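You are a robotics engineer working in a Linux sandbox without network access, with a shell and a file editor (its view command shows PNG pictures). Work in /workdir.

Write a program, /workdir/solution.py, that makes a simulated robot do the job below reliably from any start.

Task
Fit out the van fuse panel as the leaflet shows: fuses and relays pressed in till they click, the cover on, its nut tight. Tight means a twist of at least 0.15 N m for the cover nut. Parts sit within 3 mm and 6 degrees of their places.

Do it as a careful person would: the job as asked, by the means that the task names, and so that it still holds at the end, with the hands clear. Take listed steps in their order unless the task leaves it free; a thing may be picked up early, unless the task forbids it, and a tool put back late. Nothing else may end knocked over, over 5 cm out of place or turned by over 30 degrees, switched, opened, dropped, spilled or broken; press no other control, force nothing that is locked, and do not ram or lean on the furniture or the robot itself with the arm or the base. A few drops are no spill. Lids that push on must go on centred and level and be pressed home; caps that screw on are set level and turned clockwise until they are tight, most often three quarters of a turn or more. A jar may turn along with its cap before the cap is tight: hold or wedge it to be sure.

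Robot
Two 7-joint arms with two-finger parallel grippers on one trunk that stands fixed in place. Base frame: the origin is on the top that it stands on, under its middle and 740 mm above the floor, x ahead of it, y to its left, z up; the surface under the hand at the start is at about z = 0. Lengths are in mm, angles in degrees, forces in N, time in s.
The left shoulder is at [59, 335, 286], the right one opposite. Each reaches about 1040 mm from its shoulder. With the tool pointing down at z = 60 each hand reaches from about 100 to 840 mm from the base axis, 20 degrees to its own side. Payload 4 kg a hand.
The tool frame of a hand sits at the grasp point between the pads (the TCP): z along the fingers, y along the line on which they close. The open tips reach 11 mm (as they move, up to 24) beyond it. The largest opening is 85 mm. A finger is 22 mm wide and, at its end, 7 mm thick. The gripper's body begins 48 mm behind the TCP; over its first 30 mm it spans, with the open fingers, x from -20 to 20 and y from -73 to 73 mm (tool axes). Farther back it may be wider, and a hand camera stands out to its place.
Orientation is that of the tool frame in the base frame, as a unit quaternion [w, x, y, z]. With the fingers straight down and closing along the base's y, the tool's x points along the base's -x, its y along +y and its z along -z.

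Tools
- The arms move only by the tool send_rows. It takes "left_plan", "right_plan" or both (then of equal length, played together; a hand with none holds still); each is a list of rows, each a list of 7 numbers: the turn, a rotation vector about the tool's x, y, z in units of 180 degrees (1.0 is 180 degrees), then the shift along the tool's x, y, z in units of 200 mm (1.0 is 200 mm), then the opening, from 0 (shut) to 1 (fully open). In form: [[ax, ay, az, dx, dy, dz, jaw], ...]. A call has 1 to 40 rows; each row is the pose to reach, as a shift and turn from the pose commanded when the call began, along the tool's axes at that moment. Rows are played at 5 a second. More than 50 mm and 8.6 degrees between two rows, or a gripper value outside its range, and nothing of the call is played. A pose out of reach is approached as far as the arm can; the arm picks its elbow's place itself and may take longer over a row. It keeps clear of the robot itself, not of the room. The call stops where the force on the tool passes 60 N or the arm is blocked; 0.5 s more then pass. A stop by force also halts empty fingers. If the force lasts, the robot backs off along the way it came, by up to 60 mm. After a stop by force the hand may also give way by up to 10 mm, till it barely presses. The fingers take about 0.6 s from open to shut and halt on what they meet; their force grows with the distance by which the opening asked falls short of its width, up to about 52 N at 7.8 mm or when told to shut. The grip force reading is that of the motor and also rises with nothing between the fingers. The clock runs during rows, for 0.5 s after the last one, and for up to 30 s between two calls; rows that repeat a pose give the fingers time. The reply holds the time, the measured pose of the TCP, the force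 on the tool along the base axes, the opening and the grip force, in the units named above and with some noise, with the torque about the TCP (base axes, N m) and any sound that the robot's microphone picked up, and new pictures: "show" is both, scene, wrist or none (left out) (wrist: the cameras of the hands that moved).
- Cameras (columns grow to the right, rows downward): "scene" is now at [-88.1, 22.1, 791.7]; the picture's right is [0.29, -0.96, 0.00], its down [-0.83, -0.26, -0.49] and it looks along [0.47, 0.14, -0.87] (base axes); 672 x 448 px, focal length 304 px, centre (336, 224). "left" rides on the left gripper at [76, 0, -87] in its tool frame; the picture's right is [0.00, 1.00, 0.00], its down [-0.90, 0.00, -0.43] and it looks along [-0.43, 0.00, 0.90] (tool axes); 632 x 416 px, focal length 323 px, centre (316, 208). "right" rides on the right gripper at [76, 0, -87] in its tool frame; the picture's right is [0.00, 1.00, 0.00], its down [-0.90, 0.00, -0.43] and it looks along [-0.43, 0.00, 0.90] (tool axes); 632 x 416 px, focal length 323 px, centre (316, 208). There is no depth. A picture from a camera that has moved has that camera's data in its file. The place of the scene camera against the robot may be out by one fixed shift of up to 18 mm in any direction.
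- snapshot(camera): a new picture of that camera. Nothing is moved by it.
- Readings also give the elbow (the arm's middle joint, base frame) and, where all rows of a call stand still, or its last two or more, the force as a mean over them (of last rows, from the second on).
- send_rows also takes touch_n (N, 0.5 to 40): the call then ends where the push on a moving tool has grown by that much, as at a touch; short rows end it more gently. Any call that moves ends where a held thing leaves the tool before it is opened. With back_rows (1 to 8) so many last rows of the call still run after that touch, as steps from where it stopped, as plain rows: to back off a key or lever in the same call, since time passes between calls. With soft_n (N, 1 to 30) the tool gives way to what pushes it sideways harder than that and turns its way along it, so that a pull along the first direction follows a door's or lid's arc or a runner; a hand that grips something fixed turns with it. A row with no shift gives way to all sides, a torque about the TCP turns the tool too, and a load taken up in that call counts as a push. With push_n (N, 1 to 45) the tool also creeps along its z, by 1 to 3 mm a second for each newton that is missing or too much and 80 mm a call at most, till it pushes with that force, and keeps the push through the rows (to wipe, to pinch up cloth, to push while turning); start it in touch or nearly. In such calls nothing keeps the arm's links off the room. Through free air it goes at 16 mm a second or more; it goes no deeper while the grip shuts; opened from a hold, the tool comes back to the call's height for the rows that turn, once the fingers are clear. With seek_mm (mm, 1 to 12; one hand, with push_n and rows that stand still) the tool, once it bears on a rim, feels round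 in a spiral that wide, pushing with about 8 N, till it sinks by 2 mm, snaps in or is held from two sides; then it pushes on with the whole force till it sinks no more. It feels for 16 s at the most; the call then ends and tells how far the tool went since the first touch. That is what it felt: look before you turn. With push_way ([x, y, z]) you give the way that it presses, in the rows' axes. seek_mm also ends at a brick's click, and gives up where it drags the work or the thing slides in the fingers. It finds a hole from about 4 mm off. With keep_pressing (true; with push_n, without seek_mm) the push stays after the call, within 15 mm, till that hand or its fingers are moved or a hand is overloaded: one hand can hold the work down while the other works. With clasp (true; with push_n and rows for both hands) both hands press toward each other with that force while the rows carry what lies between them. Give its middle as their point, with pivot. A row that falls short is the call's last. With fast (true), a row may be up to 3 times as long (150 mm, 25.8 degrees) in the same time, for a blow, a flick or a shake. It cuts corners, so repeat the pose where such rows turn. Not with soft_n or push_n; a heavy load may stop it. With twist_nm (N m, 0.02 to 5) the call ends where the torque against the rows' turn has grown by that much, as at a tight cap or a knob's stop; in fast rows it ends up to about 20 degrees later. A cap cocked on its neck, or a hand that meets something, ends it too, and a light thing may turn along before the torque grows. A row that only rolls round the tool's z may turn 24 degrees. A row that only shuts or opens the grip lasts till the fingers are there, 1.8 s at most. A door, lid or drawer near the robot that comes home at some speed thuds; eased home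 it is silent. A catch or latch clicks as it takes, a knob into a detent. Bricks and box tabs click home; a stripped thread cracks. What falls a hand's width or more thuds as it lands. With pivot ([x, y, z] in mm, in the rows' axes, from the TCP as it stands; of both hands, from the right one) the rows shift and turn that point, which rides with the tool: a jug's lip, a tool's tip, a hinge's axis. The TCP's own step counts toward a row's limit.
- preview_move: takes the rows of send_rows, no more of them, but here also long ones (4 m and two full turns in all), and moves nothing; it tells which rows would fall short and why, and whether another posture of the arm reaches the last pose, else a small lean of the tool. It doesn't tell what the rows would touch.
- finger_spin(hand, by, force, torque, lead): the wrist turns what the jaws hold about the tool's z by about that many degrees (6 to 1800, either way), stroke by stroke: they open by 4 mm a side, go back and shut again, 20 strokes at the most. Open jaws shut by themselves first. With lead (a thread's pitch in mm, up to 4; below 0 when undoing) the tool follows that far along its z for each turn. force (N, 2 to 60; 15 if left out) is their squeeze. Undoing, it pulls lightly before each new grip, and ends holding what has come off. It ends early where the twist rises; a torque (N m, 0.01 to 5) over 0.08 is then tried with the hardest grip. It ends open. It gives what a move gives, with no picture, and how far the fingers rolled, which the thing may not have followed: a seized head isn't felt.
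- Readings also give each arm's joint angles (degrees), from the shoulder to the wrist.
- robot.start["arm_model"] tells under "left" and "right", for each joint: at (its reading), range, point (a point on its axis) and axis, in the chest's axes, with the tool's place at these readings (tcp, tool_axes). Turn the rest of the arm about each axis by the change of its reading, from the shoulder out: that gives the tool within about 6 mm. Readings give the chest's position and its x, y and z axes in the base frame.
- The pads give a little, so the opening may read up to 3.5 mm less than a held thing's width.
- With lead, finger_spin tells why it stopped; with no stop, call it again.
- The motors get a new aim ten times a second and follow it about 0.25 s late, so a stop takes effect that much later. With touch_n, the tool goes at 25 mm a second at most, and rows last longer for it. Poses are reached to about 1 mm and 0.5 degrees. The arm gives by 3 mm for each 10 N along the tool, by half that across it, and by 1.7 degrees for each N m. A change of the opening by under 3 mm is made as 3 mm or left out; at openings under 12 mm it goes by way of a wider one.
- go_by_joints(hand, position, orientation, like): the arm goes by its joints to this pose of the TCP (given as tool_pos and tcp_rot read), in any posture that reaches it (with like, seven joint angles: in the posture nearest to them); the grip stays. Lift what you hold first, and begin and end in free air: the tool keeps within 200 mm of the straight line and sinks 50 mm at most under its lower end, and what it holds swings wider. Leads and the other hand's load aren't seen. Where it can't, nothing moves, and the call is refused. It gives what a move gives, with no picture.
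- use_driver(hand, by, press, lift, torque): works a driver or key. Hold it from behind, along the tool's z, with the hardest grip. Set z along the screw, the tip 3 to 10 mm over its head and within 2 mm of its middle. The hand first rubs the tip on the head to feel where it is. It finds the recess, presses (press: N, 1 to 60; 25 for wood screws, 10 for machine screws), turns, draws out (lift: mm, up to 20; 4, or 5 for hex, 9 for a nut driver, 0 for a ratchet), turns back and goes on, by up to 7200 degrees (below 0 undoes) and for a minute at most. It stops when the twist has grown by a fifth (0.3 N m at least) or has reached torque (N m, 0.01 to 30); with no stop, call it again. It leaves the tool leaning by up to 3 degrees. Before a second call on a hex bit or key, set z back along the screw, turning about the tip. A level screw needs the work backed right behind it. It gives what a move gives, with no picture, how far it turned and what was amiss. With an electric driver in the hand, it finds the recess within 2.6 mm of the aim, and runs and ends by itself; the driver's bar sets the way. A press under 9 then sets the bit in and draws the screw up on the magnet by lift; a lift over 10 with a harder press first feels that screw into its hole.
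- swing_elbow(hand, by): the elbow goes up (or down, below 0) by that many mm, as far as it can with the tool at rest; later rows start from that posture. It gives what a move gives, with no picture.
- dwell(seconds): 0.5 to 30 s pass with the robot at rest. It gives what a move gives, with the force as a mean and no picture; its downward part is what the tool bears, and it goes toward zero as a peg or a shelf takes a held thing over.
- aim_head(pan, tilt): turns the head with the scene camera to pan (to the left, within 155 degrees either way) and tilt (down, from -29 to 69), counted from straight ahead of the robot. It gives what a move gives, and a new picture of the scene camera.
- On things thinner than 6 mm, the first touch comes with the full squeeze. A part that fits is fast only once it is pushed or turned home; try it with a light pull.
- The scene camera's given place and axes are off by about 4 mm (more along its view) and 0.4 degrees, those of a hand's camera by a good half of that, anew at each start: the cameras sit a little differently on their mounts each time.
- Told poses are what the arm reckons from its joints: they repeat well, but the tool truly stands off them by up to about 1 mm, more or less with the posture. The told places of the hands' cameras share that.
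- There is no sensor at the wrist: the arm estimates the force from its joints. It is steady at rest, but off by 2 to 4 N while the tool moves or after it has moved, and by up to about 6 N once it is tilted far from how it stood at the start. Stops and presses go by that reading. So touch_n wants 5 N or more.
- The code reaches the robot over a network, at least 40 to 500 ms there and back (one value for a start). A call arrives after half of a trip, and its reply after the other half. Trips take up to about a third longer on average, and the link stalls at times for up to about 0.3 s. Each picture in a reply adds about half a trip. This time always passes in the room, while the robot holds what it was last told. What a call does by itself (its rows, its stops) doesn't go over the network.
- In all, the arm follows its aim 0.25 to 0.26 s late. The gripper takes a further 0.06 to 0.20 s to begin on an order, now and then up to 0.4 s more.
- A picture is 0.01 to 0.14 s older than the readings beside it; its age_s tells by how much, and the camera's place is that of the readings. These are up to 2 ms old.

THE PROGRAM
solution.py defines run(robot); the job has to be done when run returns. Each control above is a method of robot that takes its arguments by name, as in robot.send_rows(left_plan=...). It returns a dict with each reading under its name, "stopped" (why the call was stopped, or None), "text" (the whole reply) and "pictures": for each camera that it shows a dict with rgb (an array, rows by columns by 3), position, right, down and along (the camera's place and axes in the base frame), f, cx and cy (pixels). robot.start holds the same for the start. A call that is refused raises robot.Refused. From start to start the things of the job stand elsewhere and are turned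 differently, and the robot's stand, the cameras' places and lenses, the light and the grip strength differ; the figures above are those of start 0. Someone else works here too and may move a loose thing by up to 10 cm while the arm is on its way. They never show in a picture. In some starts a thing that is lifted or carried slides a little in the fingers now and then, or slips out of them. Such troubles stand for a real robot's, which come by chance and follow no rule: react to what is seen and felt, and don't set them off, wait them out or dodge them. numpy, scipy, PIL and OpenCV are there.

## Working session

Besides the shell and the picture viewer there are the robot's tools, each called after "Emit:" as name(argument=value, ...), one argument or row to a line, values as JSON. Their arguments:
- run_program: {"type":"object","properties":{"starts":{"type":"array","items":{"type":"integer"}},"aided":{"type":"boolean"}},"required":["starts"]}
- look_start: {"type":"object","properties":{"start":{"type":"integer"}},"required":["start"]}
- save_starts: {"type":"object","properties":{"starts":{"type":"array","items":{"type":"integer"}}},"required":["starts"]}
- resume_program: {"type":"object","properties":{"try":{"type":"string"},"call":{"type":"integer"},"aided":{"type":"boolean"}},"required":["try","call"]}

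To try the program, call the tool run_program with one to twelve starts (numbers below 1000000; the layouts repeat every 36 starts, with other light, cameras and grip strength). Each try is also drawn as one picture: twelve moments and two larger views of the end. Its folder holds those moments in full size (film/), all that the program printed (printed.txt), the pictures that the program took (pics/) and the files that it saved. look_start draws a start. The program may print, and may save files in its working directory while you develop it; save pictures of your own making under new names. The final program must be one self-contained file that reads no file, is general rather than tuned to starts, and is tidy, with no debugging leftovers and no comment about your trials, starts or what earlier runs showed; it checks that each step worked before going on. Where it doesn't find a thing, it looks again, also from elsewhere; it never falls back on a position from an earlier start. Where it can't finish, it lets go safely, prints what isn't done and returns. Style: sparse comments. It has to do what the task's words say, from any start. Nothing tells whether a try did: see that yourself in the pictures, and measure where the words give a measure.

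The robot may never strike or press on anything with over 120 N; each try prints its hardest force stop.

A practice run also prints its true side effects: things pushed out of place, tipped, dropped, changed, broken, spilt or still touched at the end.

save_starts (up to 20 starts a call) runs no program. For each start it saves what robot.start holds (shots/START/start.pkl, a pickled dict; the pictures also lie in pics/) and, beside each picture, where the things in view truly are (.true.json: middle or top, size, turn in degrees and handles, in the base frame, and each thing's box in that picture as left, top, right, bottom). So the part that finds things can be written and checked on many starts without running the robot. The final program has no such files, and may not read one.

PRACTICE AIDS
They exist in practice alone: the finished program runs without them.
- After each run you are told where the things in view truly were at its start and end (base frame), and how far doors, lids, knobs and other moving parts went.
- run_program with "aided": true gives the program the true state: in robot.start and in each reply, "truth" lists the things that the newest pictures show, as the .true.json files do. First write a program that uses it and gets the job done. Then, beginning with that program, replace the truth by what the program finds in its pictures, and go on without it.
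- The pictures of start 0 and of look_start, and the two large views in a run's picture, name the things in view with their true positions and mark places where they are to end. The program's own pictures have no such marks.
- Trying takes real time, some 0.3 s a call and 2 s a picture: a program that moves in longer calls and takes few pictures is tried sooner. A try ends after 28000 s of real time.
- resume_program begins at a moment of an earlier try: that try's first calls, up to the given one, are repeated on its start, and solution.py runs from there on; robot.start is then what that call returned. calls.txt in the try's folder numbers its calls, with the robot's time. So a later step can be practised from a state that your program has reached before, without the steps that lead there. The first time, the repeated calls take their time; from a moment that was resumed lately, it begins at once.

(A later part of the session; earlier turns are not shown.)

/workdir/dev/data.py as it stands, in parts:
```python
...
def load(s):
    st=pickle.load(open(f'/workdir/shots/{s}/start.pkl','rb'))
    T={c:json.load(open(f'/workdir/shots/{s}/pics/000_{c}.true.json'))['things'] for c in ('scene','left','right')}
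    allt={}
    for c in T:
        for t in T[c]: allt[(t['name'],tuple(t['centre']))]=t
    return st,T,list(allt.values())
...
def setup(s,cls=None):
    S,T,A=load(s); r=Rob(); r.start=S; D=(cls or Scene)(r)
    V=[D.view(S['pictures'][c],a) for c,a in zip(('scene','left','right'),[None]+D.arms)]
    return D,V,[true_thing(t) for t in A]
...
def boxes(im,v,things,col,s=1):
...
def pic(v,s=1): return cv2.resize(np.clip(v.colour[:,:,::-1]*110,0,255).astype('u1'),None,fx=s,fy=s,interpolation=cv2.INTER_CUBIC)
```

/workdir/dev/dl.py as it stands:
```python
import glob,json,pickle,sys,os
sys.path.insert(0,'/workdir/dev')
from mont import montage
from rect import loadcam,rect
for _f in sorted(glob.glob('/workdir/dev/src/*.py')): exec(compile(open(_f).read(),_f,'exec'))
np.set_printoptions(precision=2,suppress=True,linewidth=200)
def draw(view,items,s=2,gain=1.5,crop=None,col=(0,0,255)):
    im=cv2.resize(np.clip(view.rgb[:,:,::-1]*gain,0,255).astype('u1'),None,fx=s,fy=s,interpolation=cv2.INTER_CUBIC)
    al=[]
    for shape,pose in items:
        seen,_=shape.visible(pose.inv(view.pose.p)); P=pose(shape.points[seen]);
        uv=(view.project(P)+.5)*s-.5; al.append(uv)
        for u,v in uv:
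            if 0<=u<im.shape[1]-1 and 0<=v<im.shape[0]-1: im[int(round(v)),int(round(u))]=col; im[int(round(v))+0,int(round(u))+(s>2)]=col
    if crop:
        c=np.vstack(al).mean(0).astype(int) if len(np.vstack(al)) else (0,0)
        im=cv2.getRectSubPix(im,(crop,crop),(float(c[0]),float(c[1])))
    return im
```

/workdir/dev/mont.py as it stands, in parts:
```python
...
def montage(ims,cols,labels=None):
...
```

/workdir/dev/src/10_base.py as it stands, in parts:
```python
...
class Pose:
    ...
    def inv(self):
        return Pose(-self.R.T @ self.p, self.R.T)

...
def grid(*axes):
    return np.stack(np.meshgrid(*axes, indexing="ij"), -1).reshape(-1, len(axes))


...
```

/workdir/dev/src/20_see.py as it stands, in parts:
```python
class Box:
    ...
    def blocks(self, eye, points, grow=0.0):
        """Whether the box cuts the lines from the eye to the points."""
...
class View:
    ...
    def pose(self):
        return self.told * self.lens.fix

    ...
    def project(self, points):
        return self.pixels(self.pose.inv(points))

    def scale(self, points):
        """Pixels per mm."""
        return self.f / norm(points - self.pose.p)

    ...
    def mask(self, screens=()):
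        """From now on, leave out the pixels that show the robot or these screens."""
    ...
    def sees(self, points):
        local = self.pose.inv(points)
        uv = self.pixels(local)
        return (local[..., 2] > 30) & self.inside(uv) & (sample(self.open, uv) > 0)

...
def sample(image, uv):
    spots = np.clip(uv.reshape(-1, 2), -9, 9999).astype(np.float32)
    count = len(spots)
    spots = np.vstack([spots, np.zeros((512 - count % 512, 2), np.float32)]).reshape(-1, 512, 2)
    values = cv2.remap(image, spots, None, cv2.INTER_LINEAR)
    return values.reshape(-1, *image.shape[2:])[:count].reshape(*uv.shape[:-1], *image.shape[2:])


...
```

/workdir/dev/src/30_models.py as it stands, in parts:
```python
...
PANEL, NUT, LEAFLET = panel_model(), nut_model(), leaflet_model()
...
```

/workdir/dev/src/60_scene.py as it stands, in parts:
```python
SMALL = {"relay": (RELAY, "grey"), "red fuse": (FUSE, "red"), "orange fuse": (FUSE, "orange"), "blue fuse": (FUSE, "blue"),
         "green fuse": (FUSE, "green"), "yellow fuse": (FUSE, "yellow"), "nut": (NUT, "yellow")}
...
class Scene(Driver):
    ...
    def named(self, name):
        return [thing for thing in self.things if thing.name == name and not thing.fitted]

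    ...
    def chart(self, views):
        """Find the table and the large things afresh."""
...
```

View /workdir/view/a.png

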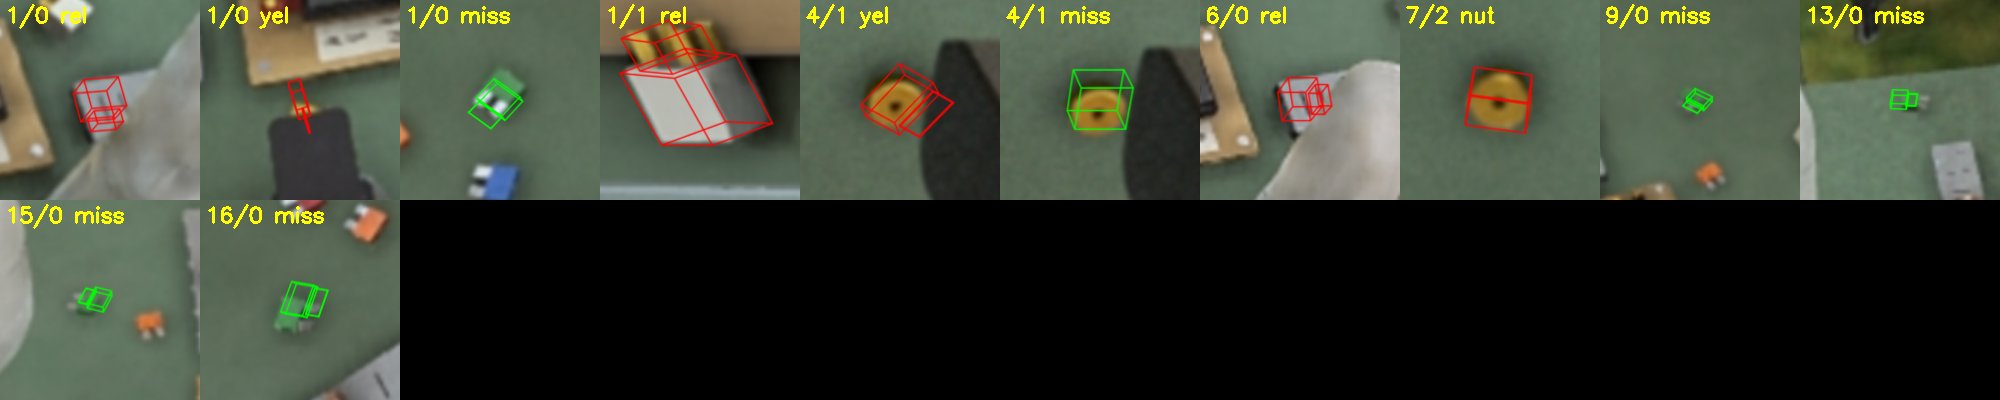

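```bash
cd /workdir/dev; python3 - <<'EOF'
from data import *
crops=[];labs=[]
for s in range(36):
    S,T,A=load(s)
    D,V,TT=setup(s)
    n=len([t for t in TT if t.name in SMALL])
    if n<9: print(s,'parts seen',n,[k for k in SMALL if sum(t.name==k for t in TT)<(2 if k in('relay','yellow fuse') else 1)])
    for t in A:
        if 'holder' in t['name'] or t['name'] in('leaflet','brown fuse'): continue
        if t['tilt'] not in (0,90) or ('fuse'in t['name'] and t['tilt']==0 and 'cover' not in t['name']):
            print(s,t)
            for k,v in enumerate(V):
                if v.sees(np.array(t['centre'])):
                    c=v.project(np.array(t['centre'])); im=cv2.getRectSubPix(pic(v),(int(100*v.scale(np.array(t['centre']))),)*2,tuple(map(float,c))); crops.append(cv2.resize(im,(300,300),interpolation=cv2.INTER_CUBIC)); labs.append(f'{s}/{k}')
cv2.imwrite('/workdir/view/a.png',montage(crops,6,labs))
EOF
```

```text
1 parts seen 8 ['yellow fuse']
1 {'name': 'plug-in relay', 'centre': [265.0, -191.0, 18.0], 'size': [28.0, 28.0, 36.0], 'yaw': 1.0, 'tilt': 105, 'foot_top_z': [0.0, 36.0]}Traceback (most recent call last):
  File "<stdin>", line 13, in <module>
  File "/workdir/dev/src/20_see.py", line 162, in sees
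    return (local[..., 2] > 30) & self.inside(uv) & (sample(self.open, uv) > 0)
                                                     ~~~~~~^^^^^^^^^^^^^^^
  File "/workdir/dev/src/20_see.py", line 254, in sample
    return values.reshape(-1, *image.shape[2:])[:count].reshape(*uv.shape[:-1], *image.shape[2:])
           ~~~~~~~~~~~~~~~~~~~~~~~~~~~~~~~~~~~~~~~~~~~~~~~~~~~~^^^^^^^^^^^^^^^^^^^^^^^^^^^^^^^^^^
TypeError: reshape() takes exactly 1 argument (0 given)
```

View /workdir/view/a.png

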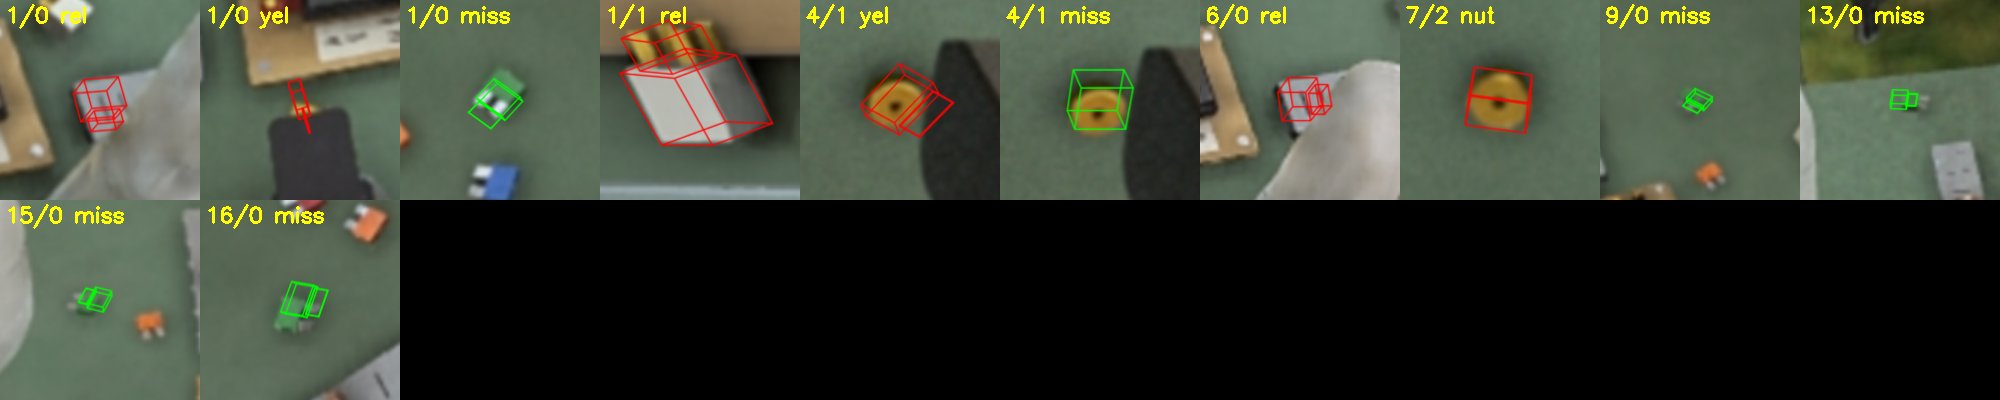

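```bash
cd /workdir/dev; sed -i 's/\[:count\].reshape(\*uv.shape\[:-1\], \*image.shape\[2:\])/[:count].reshape(uv.shape[:-1] + image.shape[2:])/' src/20_see.py; python3 - <<'EOF'
from data import *
crops=[];labs=[]
for s in range(36):
    S,T,A=load(s)
    D,V,TT=setup(s)
    n=len([t for t in TT if t.name in SMALL])
    if n<9: print(s,'parts seen',n,[k for k in SMALL if sum(t.name==k for t in TT)<(2 if k in('relay','yellow fuse') else 1)])
    for t in A:
        if 'holder' in t['name'] or t['name'] in('leaflet','brown fuse'): continue
        if t['tilt'] not in (0,90) or ('fuse'in t['name'] and t['tilt']==0 and 'cover' not in t['name']):
            print(s,t)
            for k,v in enumerate(V):
                if v.sees(np.array(t['centre'])):
                    c=v.project(np.array(t['centre'])); im=cv2.getRectSubPix(pic(v),(int(100*v.scale(np.array(t['centre']))),)*2,tuple(map(float,c))); crops.append(cv2.resize(im,(300,300),interpolation=cv2.INTER_CUBIC)); labs.append(f'{s}/{k}')
cv2.imwrite('/workdir/view/a.png',montage(crops,6,labs))
EOF
```

```text
1 parts seen 8 ['yellow fuse']
1 {'name': 'plug-in relay', 'centre': [265.0, -191.0, 18.0], 'size': [28.0, 28.0, 36.0], 'yaw': 1.0, 'tilt': 105, 'foot_top_z': [0.0, 36.0]}
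3 parts seen 7 ['relay', 'yellow fuse']
11 parts seen 8 ['relay']
19 parts seen 8 ['relay']
20 parts seen 8 ['relay']
22 {'name': 'yellow fuse', 'centre': [131.0, -59.0, 17.0], 'size': [9.0, 29.0, 34.0], 'yaw': 105.0, 'tilt': 9, 'foot_top_z': [-1.0, 34.0]}
24 parts seen 8 ['blue fuse']
25 parts seen 8 ['yellow fuse']
25 {'name': 'plug-in relay', 'centre': [209.0, 100.0, 18.0], 'size': [28.0, 28.0, 36.0], 'yaw': -129.0, 'tilt': 105, 'foot_top_z': [0.0, 36.0]}
27 parts seen 8 ['yellow fuse']
30 parts seen 8 ['relay']
```

View /workdir/view/a.png

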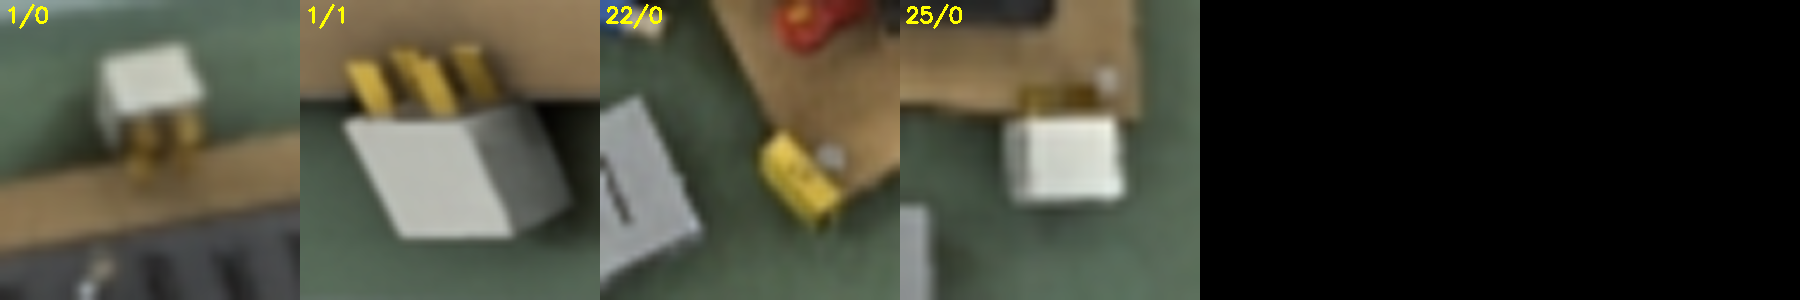

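```bash
cd /workdir/dev; grep -h "stopped in row" ../runs/01[0-7]*/printed.txt | sed 's/.*stopped in row [0-9]*//' | sort | uniq -c | cut -c1-400; cat exp/e4.py exp/e5.py | head -90; python3 - <<'EOF'
from data import *
# colour statistics on the board
for s in range(0,36,2):
    D,V,T=setup(s); D.chart(V); P=D.named('panel')[0].pose
    pts=P(np.vstack([grid(np.arange(-120,130,6.),np.arange(42,52,3.),[12.]),grid(np.arange(152,160,3.),np.arange(-50,40,5.),[12.])]))
    out=f'{s}'
    for v in V:
        v.mask(); ok=v.sees(pts)&~PANEL.boxes[2].blocks(P.inv(v.pose.p),P.inv(pts),8)
        if ok.sum()>20:
            hsv=cv2.cvtColor(sample(v.colour,v.project(pts[ok]))[None],cv2.COLOR_RGB2HSV)[0]
            out+=f' | h {np.percentile(hsv[:,0],[10,50,90]).round()} s {np.percentile(hsv[:,1],[10,50,90])}'
    for v in V[1:]:
        for t in T:
            if t.name in('yellow fuse','orange fuse','nut') and v.sees(t.pose.p):
                hsv=cv2.cvtColor(sample(v.colour,v.project(t.pose.p+Z*4+(7*X if t.name=='nut' else 0))[None])[None],cv2.COLOR_RGB2HSV)[0,0]
                out+=f' {t.name[0]}({hsv[0]:.0f},{hsv[1]:.2f})'
    print(out)
EOF
```

```text
     18  (right hand): it sank and bears again, or is held from two sides; the commanded pose is now the measured one
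      1  (right hand): the forc []
     11  (right hand): the force []
     10  (right hand): the force on the t
def run(robot):
    D=Driver(robot); L,R=D.arms
    D.things=[true_thing(t) for t in robot.start["truth"]]
    panel=Thing("panel",PANEL,flat(195,-50,-90)); D.things.append(panel)
    get=lambda n:[t for t in D.things if t.name==n][0]
    def tr(arm,n):
        r=D.call('snapshot',camera=arm.name)
        for t in r.get('truth',[]):
            if n in t['name'] and 'holder' not in t['name']: print('   ',t['name'],t['centre'],t['yaw'],t['tilt'],arm.pose.p)
    def best(arm,options,opening=None):
        res=[(postures(D,arm,ps,opening),ps) for ps in options]
        res=[(q[1],k,q[0],ps) for k,(q,ps) in enumerate(res) if q]
        return min(res)[1:]
    for a in D.arms: D.move(a,a.aim.shifted(Z*60)); 
    q=postures(D,L,[frame((330,330,260),-Z,Y)]); D.travel(L,q[0])
    cover=get("cover")
    grips=[frame((0,0,36+2),-Z,s*Y) for s in (1,-1)]
    k,q,(hover,G)=best(R,[[(cover.pose*g).shifted(Z*90),cover.pose*g] for g in grips]); g=grips[k]
    D.travel(R,q,hover); D.move(R,jaw=72,hold=3); D.look(R)
    r=D.move(R,G,step=15); D.look(R)
    r=D.move(R,jaw=53,hold=4); rep(D,R,'shut',r)
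    r=D.move(R,hover,step=15); rep(D,R,'up',r); tr(R,'fuse cover')
    R.held=(cover,g.inv)
    k,q,(hover,S)=best(R,[[(panel.pose*flat(0,0,y,26)*g).shifted(Z*85),panel.pose*flat(0,0,y,26)*g] for y in (0,180)])
    D.travel(R,q,hover); tr(R,'fuse cover')
    r=D.move(R,S.shifted(Z*23),step=10,hold=2); rep(D,R,'above',r); tr(R,'fuse cover')
    r=D.move(R,hold=4,push_n=10,seek_mm=4); rep(D,R,'seek',r); print(R.pose.p-S.p); tr(R,'fuse cover')
    r=D.move(R,hold=6,push_n=20); rep(D,R,'push',r); print(R.pose.p-S.p); R.aim=R.pose
    r=D.move(R,jaw=72,hold=3); R.held=None; cover.pose=panel.pose*flat(0,0,0,26)
    r=D.move(R,hover,step=15); tr(R,'fuse cover')
    q=postures(D,R,[frame((330,-330,260),-Z,Y)]); D.travel(R,q[0])
    nut=get("nut")
    grips=[frame((0,0,26),-Z,turn(Z,a)@Y) for a in range(0,360,45)]
    k,q,(hover,G)=best(L,[[(nut.pose*g).shifted(Z*70),nut.pose*g] for g in grips],40); g=grips[k]
    D.travel(L,q,hover); D.move(L,jaw=40,hold=3); D.look(L)
    r=D.move(L,G,step=15); r=D.move(L,jaw=0,hold=0); rep(D,L,'shut',r)
    r=D.move(L,hover,step=15); tr(L,'nut'); L.held=(nut,g.inv)
    k,q,(hover,S)=best(L,[[(panel.pose*flat(0,0,y,62)*g).shifted(Z*70),panel.pose*flat(0,0,y,62)*g] for y in range(0,360,30)],30)
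    D.travel(L,q,hover); tr(L,'nut')
    r=D.move(L,S.shifted(Z*21),step=10,hold=2); rep(D,L,'above',r); tr(L,'nut'); print(S.p,S.R)
def run(robot):
    D=Driver(robot); R,L=D.arms
    panel=Thing("panel",PANEL,flat(195,-50,-90)); D.things=[panel,Thing("leaflet",slab_model(420,193,265),flat(581,-92,-97))]
    nut=Thing("nut",NUT,flat(284,231,0))
    grips=[frame((0,0,26),-Z,turn(Z,a)@Y) for a in (0,)]
    k,q,(hover,G)=best(D,L,[[(nut.pose*g).shifted(Z*70),nut.pose*g] for g in grips],40); g=grips[k]
    D.move(L,hover,jaw=40,hold=3); D.look(L)
    r=D.move(L,G,step=15);D.look(L); r=D.move(L,jaw=0,hold=0); rep(D,L,'shut',r)
    r=D.move(L,hover,step=15); tr(D,L,'nut'); L.held=(nut,g.inv)
    k,q,(hover,S)=best(D,L,[[(panel.pose*flat(0,0,y,62)*g).shifted(Z*70),panel.pose*flat(0,0,y,62)*g] for y in range(0,360,30)],30)
    D.travel(L,q,hover); tr(D,L,'nut')
    r=D.move(L,S.shifted(Z*21),step=10,hold=2); rep(D,L,'above',r); tr(D,L,'nut'); print(S.p,S.R)
    r=D.move(L,hold=4,push_n=8,seek_mm=4); rep(D,L,'seek',r); print(L.pose.p-S.p); tr(D,L,'nut')
    for i in range(4):
        r=D.call('finger_spin',hand='right',by=720,force=20,torque=0.3,lead=1); rep(D,L,'spin',r); print(L.pose.p-S.p); tr(D,L,'nut')
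0 | h [36. 38. 72.] s [0.25 0.37 0.42] | h [34. 35. 36.] s [0.42 0.43 0.44] y(47,0.81) o(20,0.64) n(39,0.76)
2 | h [ 36.  80. 105.] s [0.2  0.25 0.45] | h [36. 37. 38.] s [0.4  0.42 0.43] | h [36. 37. 38.] s [0.4  0.42 0.45] y(47,0.75) y(48,0.83) o(25,0.80) n(43,0.65) n(41,0.71)
4 | h [36. 36. 37.] s [0.4  0.44 0.46] | h [34. 36. 37.] s [0.43 0.45 0.47] y(46,0.75) y(45,0.69) o(24,0.81) n(35,0.88) y(47,0.82) y(46,0.82)
6 | h [35. 36. 36.] s [0.39 0.43 0.44] y(48,0.80) n(41,0.73)
8 | h [35. 36. 38.] s [0.36 0.41 0.44] y(48,0.79) n(44,0.62)
10 | h [36. 37. 38.] s [0.38 0.42 0.43] y(47,0.78) y(48,0.59) n(42,0.76) y(48,0.81) y(49,0.81)
12 | h [36. 37. 38.] s [0.39 0.42 0.44] | h [35. 37. 37.] s [0.4  0.41 0.42] | h [36. 36. 37.] s [0.42 0.44 0.45] y(47,0.71) o(24,0.81) n(41,0.74) y(47,0.78) n(40,0.72)
14 | h [33. 36. 38.] s [0.09 0.36 0.45] | h [34. 36. 37.] s [0.42 0.44 0.46] y(48,0.83) o(24,0.80) n(44,0.64) y(48,0.80) y(46,0.79) n(39,0.68)
16 | h [35. 36. 37.] s [0.38 0.41 0.43] y(46,0.81)
18 | h [ 37. 112. 115.] s [0.17 0.19 0.41] | h [36. 37. 38.] s [0.39 0.4  0.42] y(48,0.79) y(47,0.78)
20 | h [35. 35. 36.] s [0.37 0.42 0.43] | h [35. 36. 38.] s [0.4  0.42 0.44] y(47,0.79) y(47,0.76) y(45,0.74) y(46,0.74)
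22 | h [36. 37. 38.] s [0.4  0.42 0.43]
24 | h [35. 36. 37.] s [0.37 0.42 0.44] | h [36. 37. 37.] s [0.42 0.43 0.44] | h [35. 37. 38.] s [0.42 0.44 0.46] y(48,0.82) y(47,0.77) o(24,0.80) n(45,0.70) y(48,0.81) n(41,0.75)
26 | h [34. 36. 37.] s [0.4  0.42 0.43] y(48,0.81)
28 | h [35. 36. 36.] s [0.4  0.41 0.42] y(48,0.79) y(46,0.74)
30 | h [36. 36. 38.] s [0.38 0.4  0.42] | h [34. 35. 37.] s [0.44 0.46 0.48]
32 | h [36. 37. 38.] s [0.4  0.42 0.44] y(46,0.67) o(24,0.78) n(41,0.73)
34 | h [34. 35. 37.] s [0.38 0.41 0.43]
```

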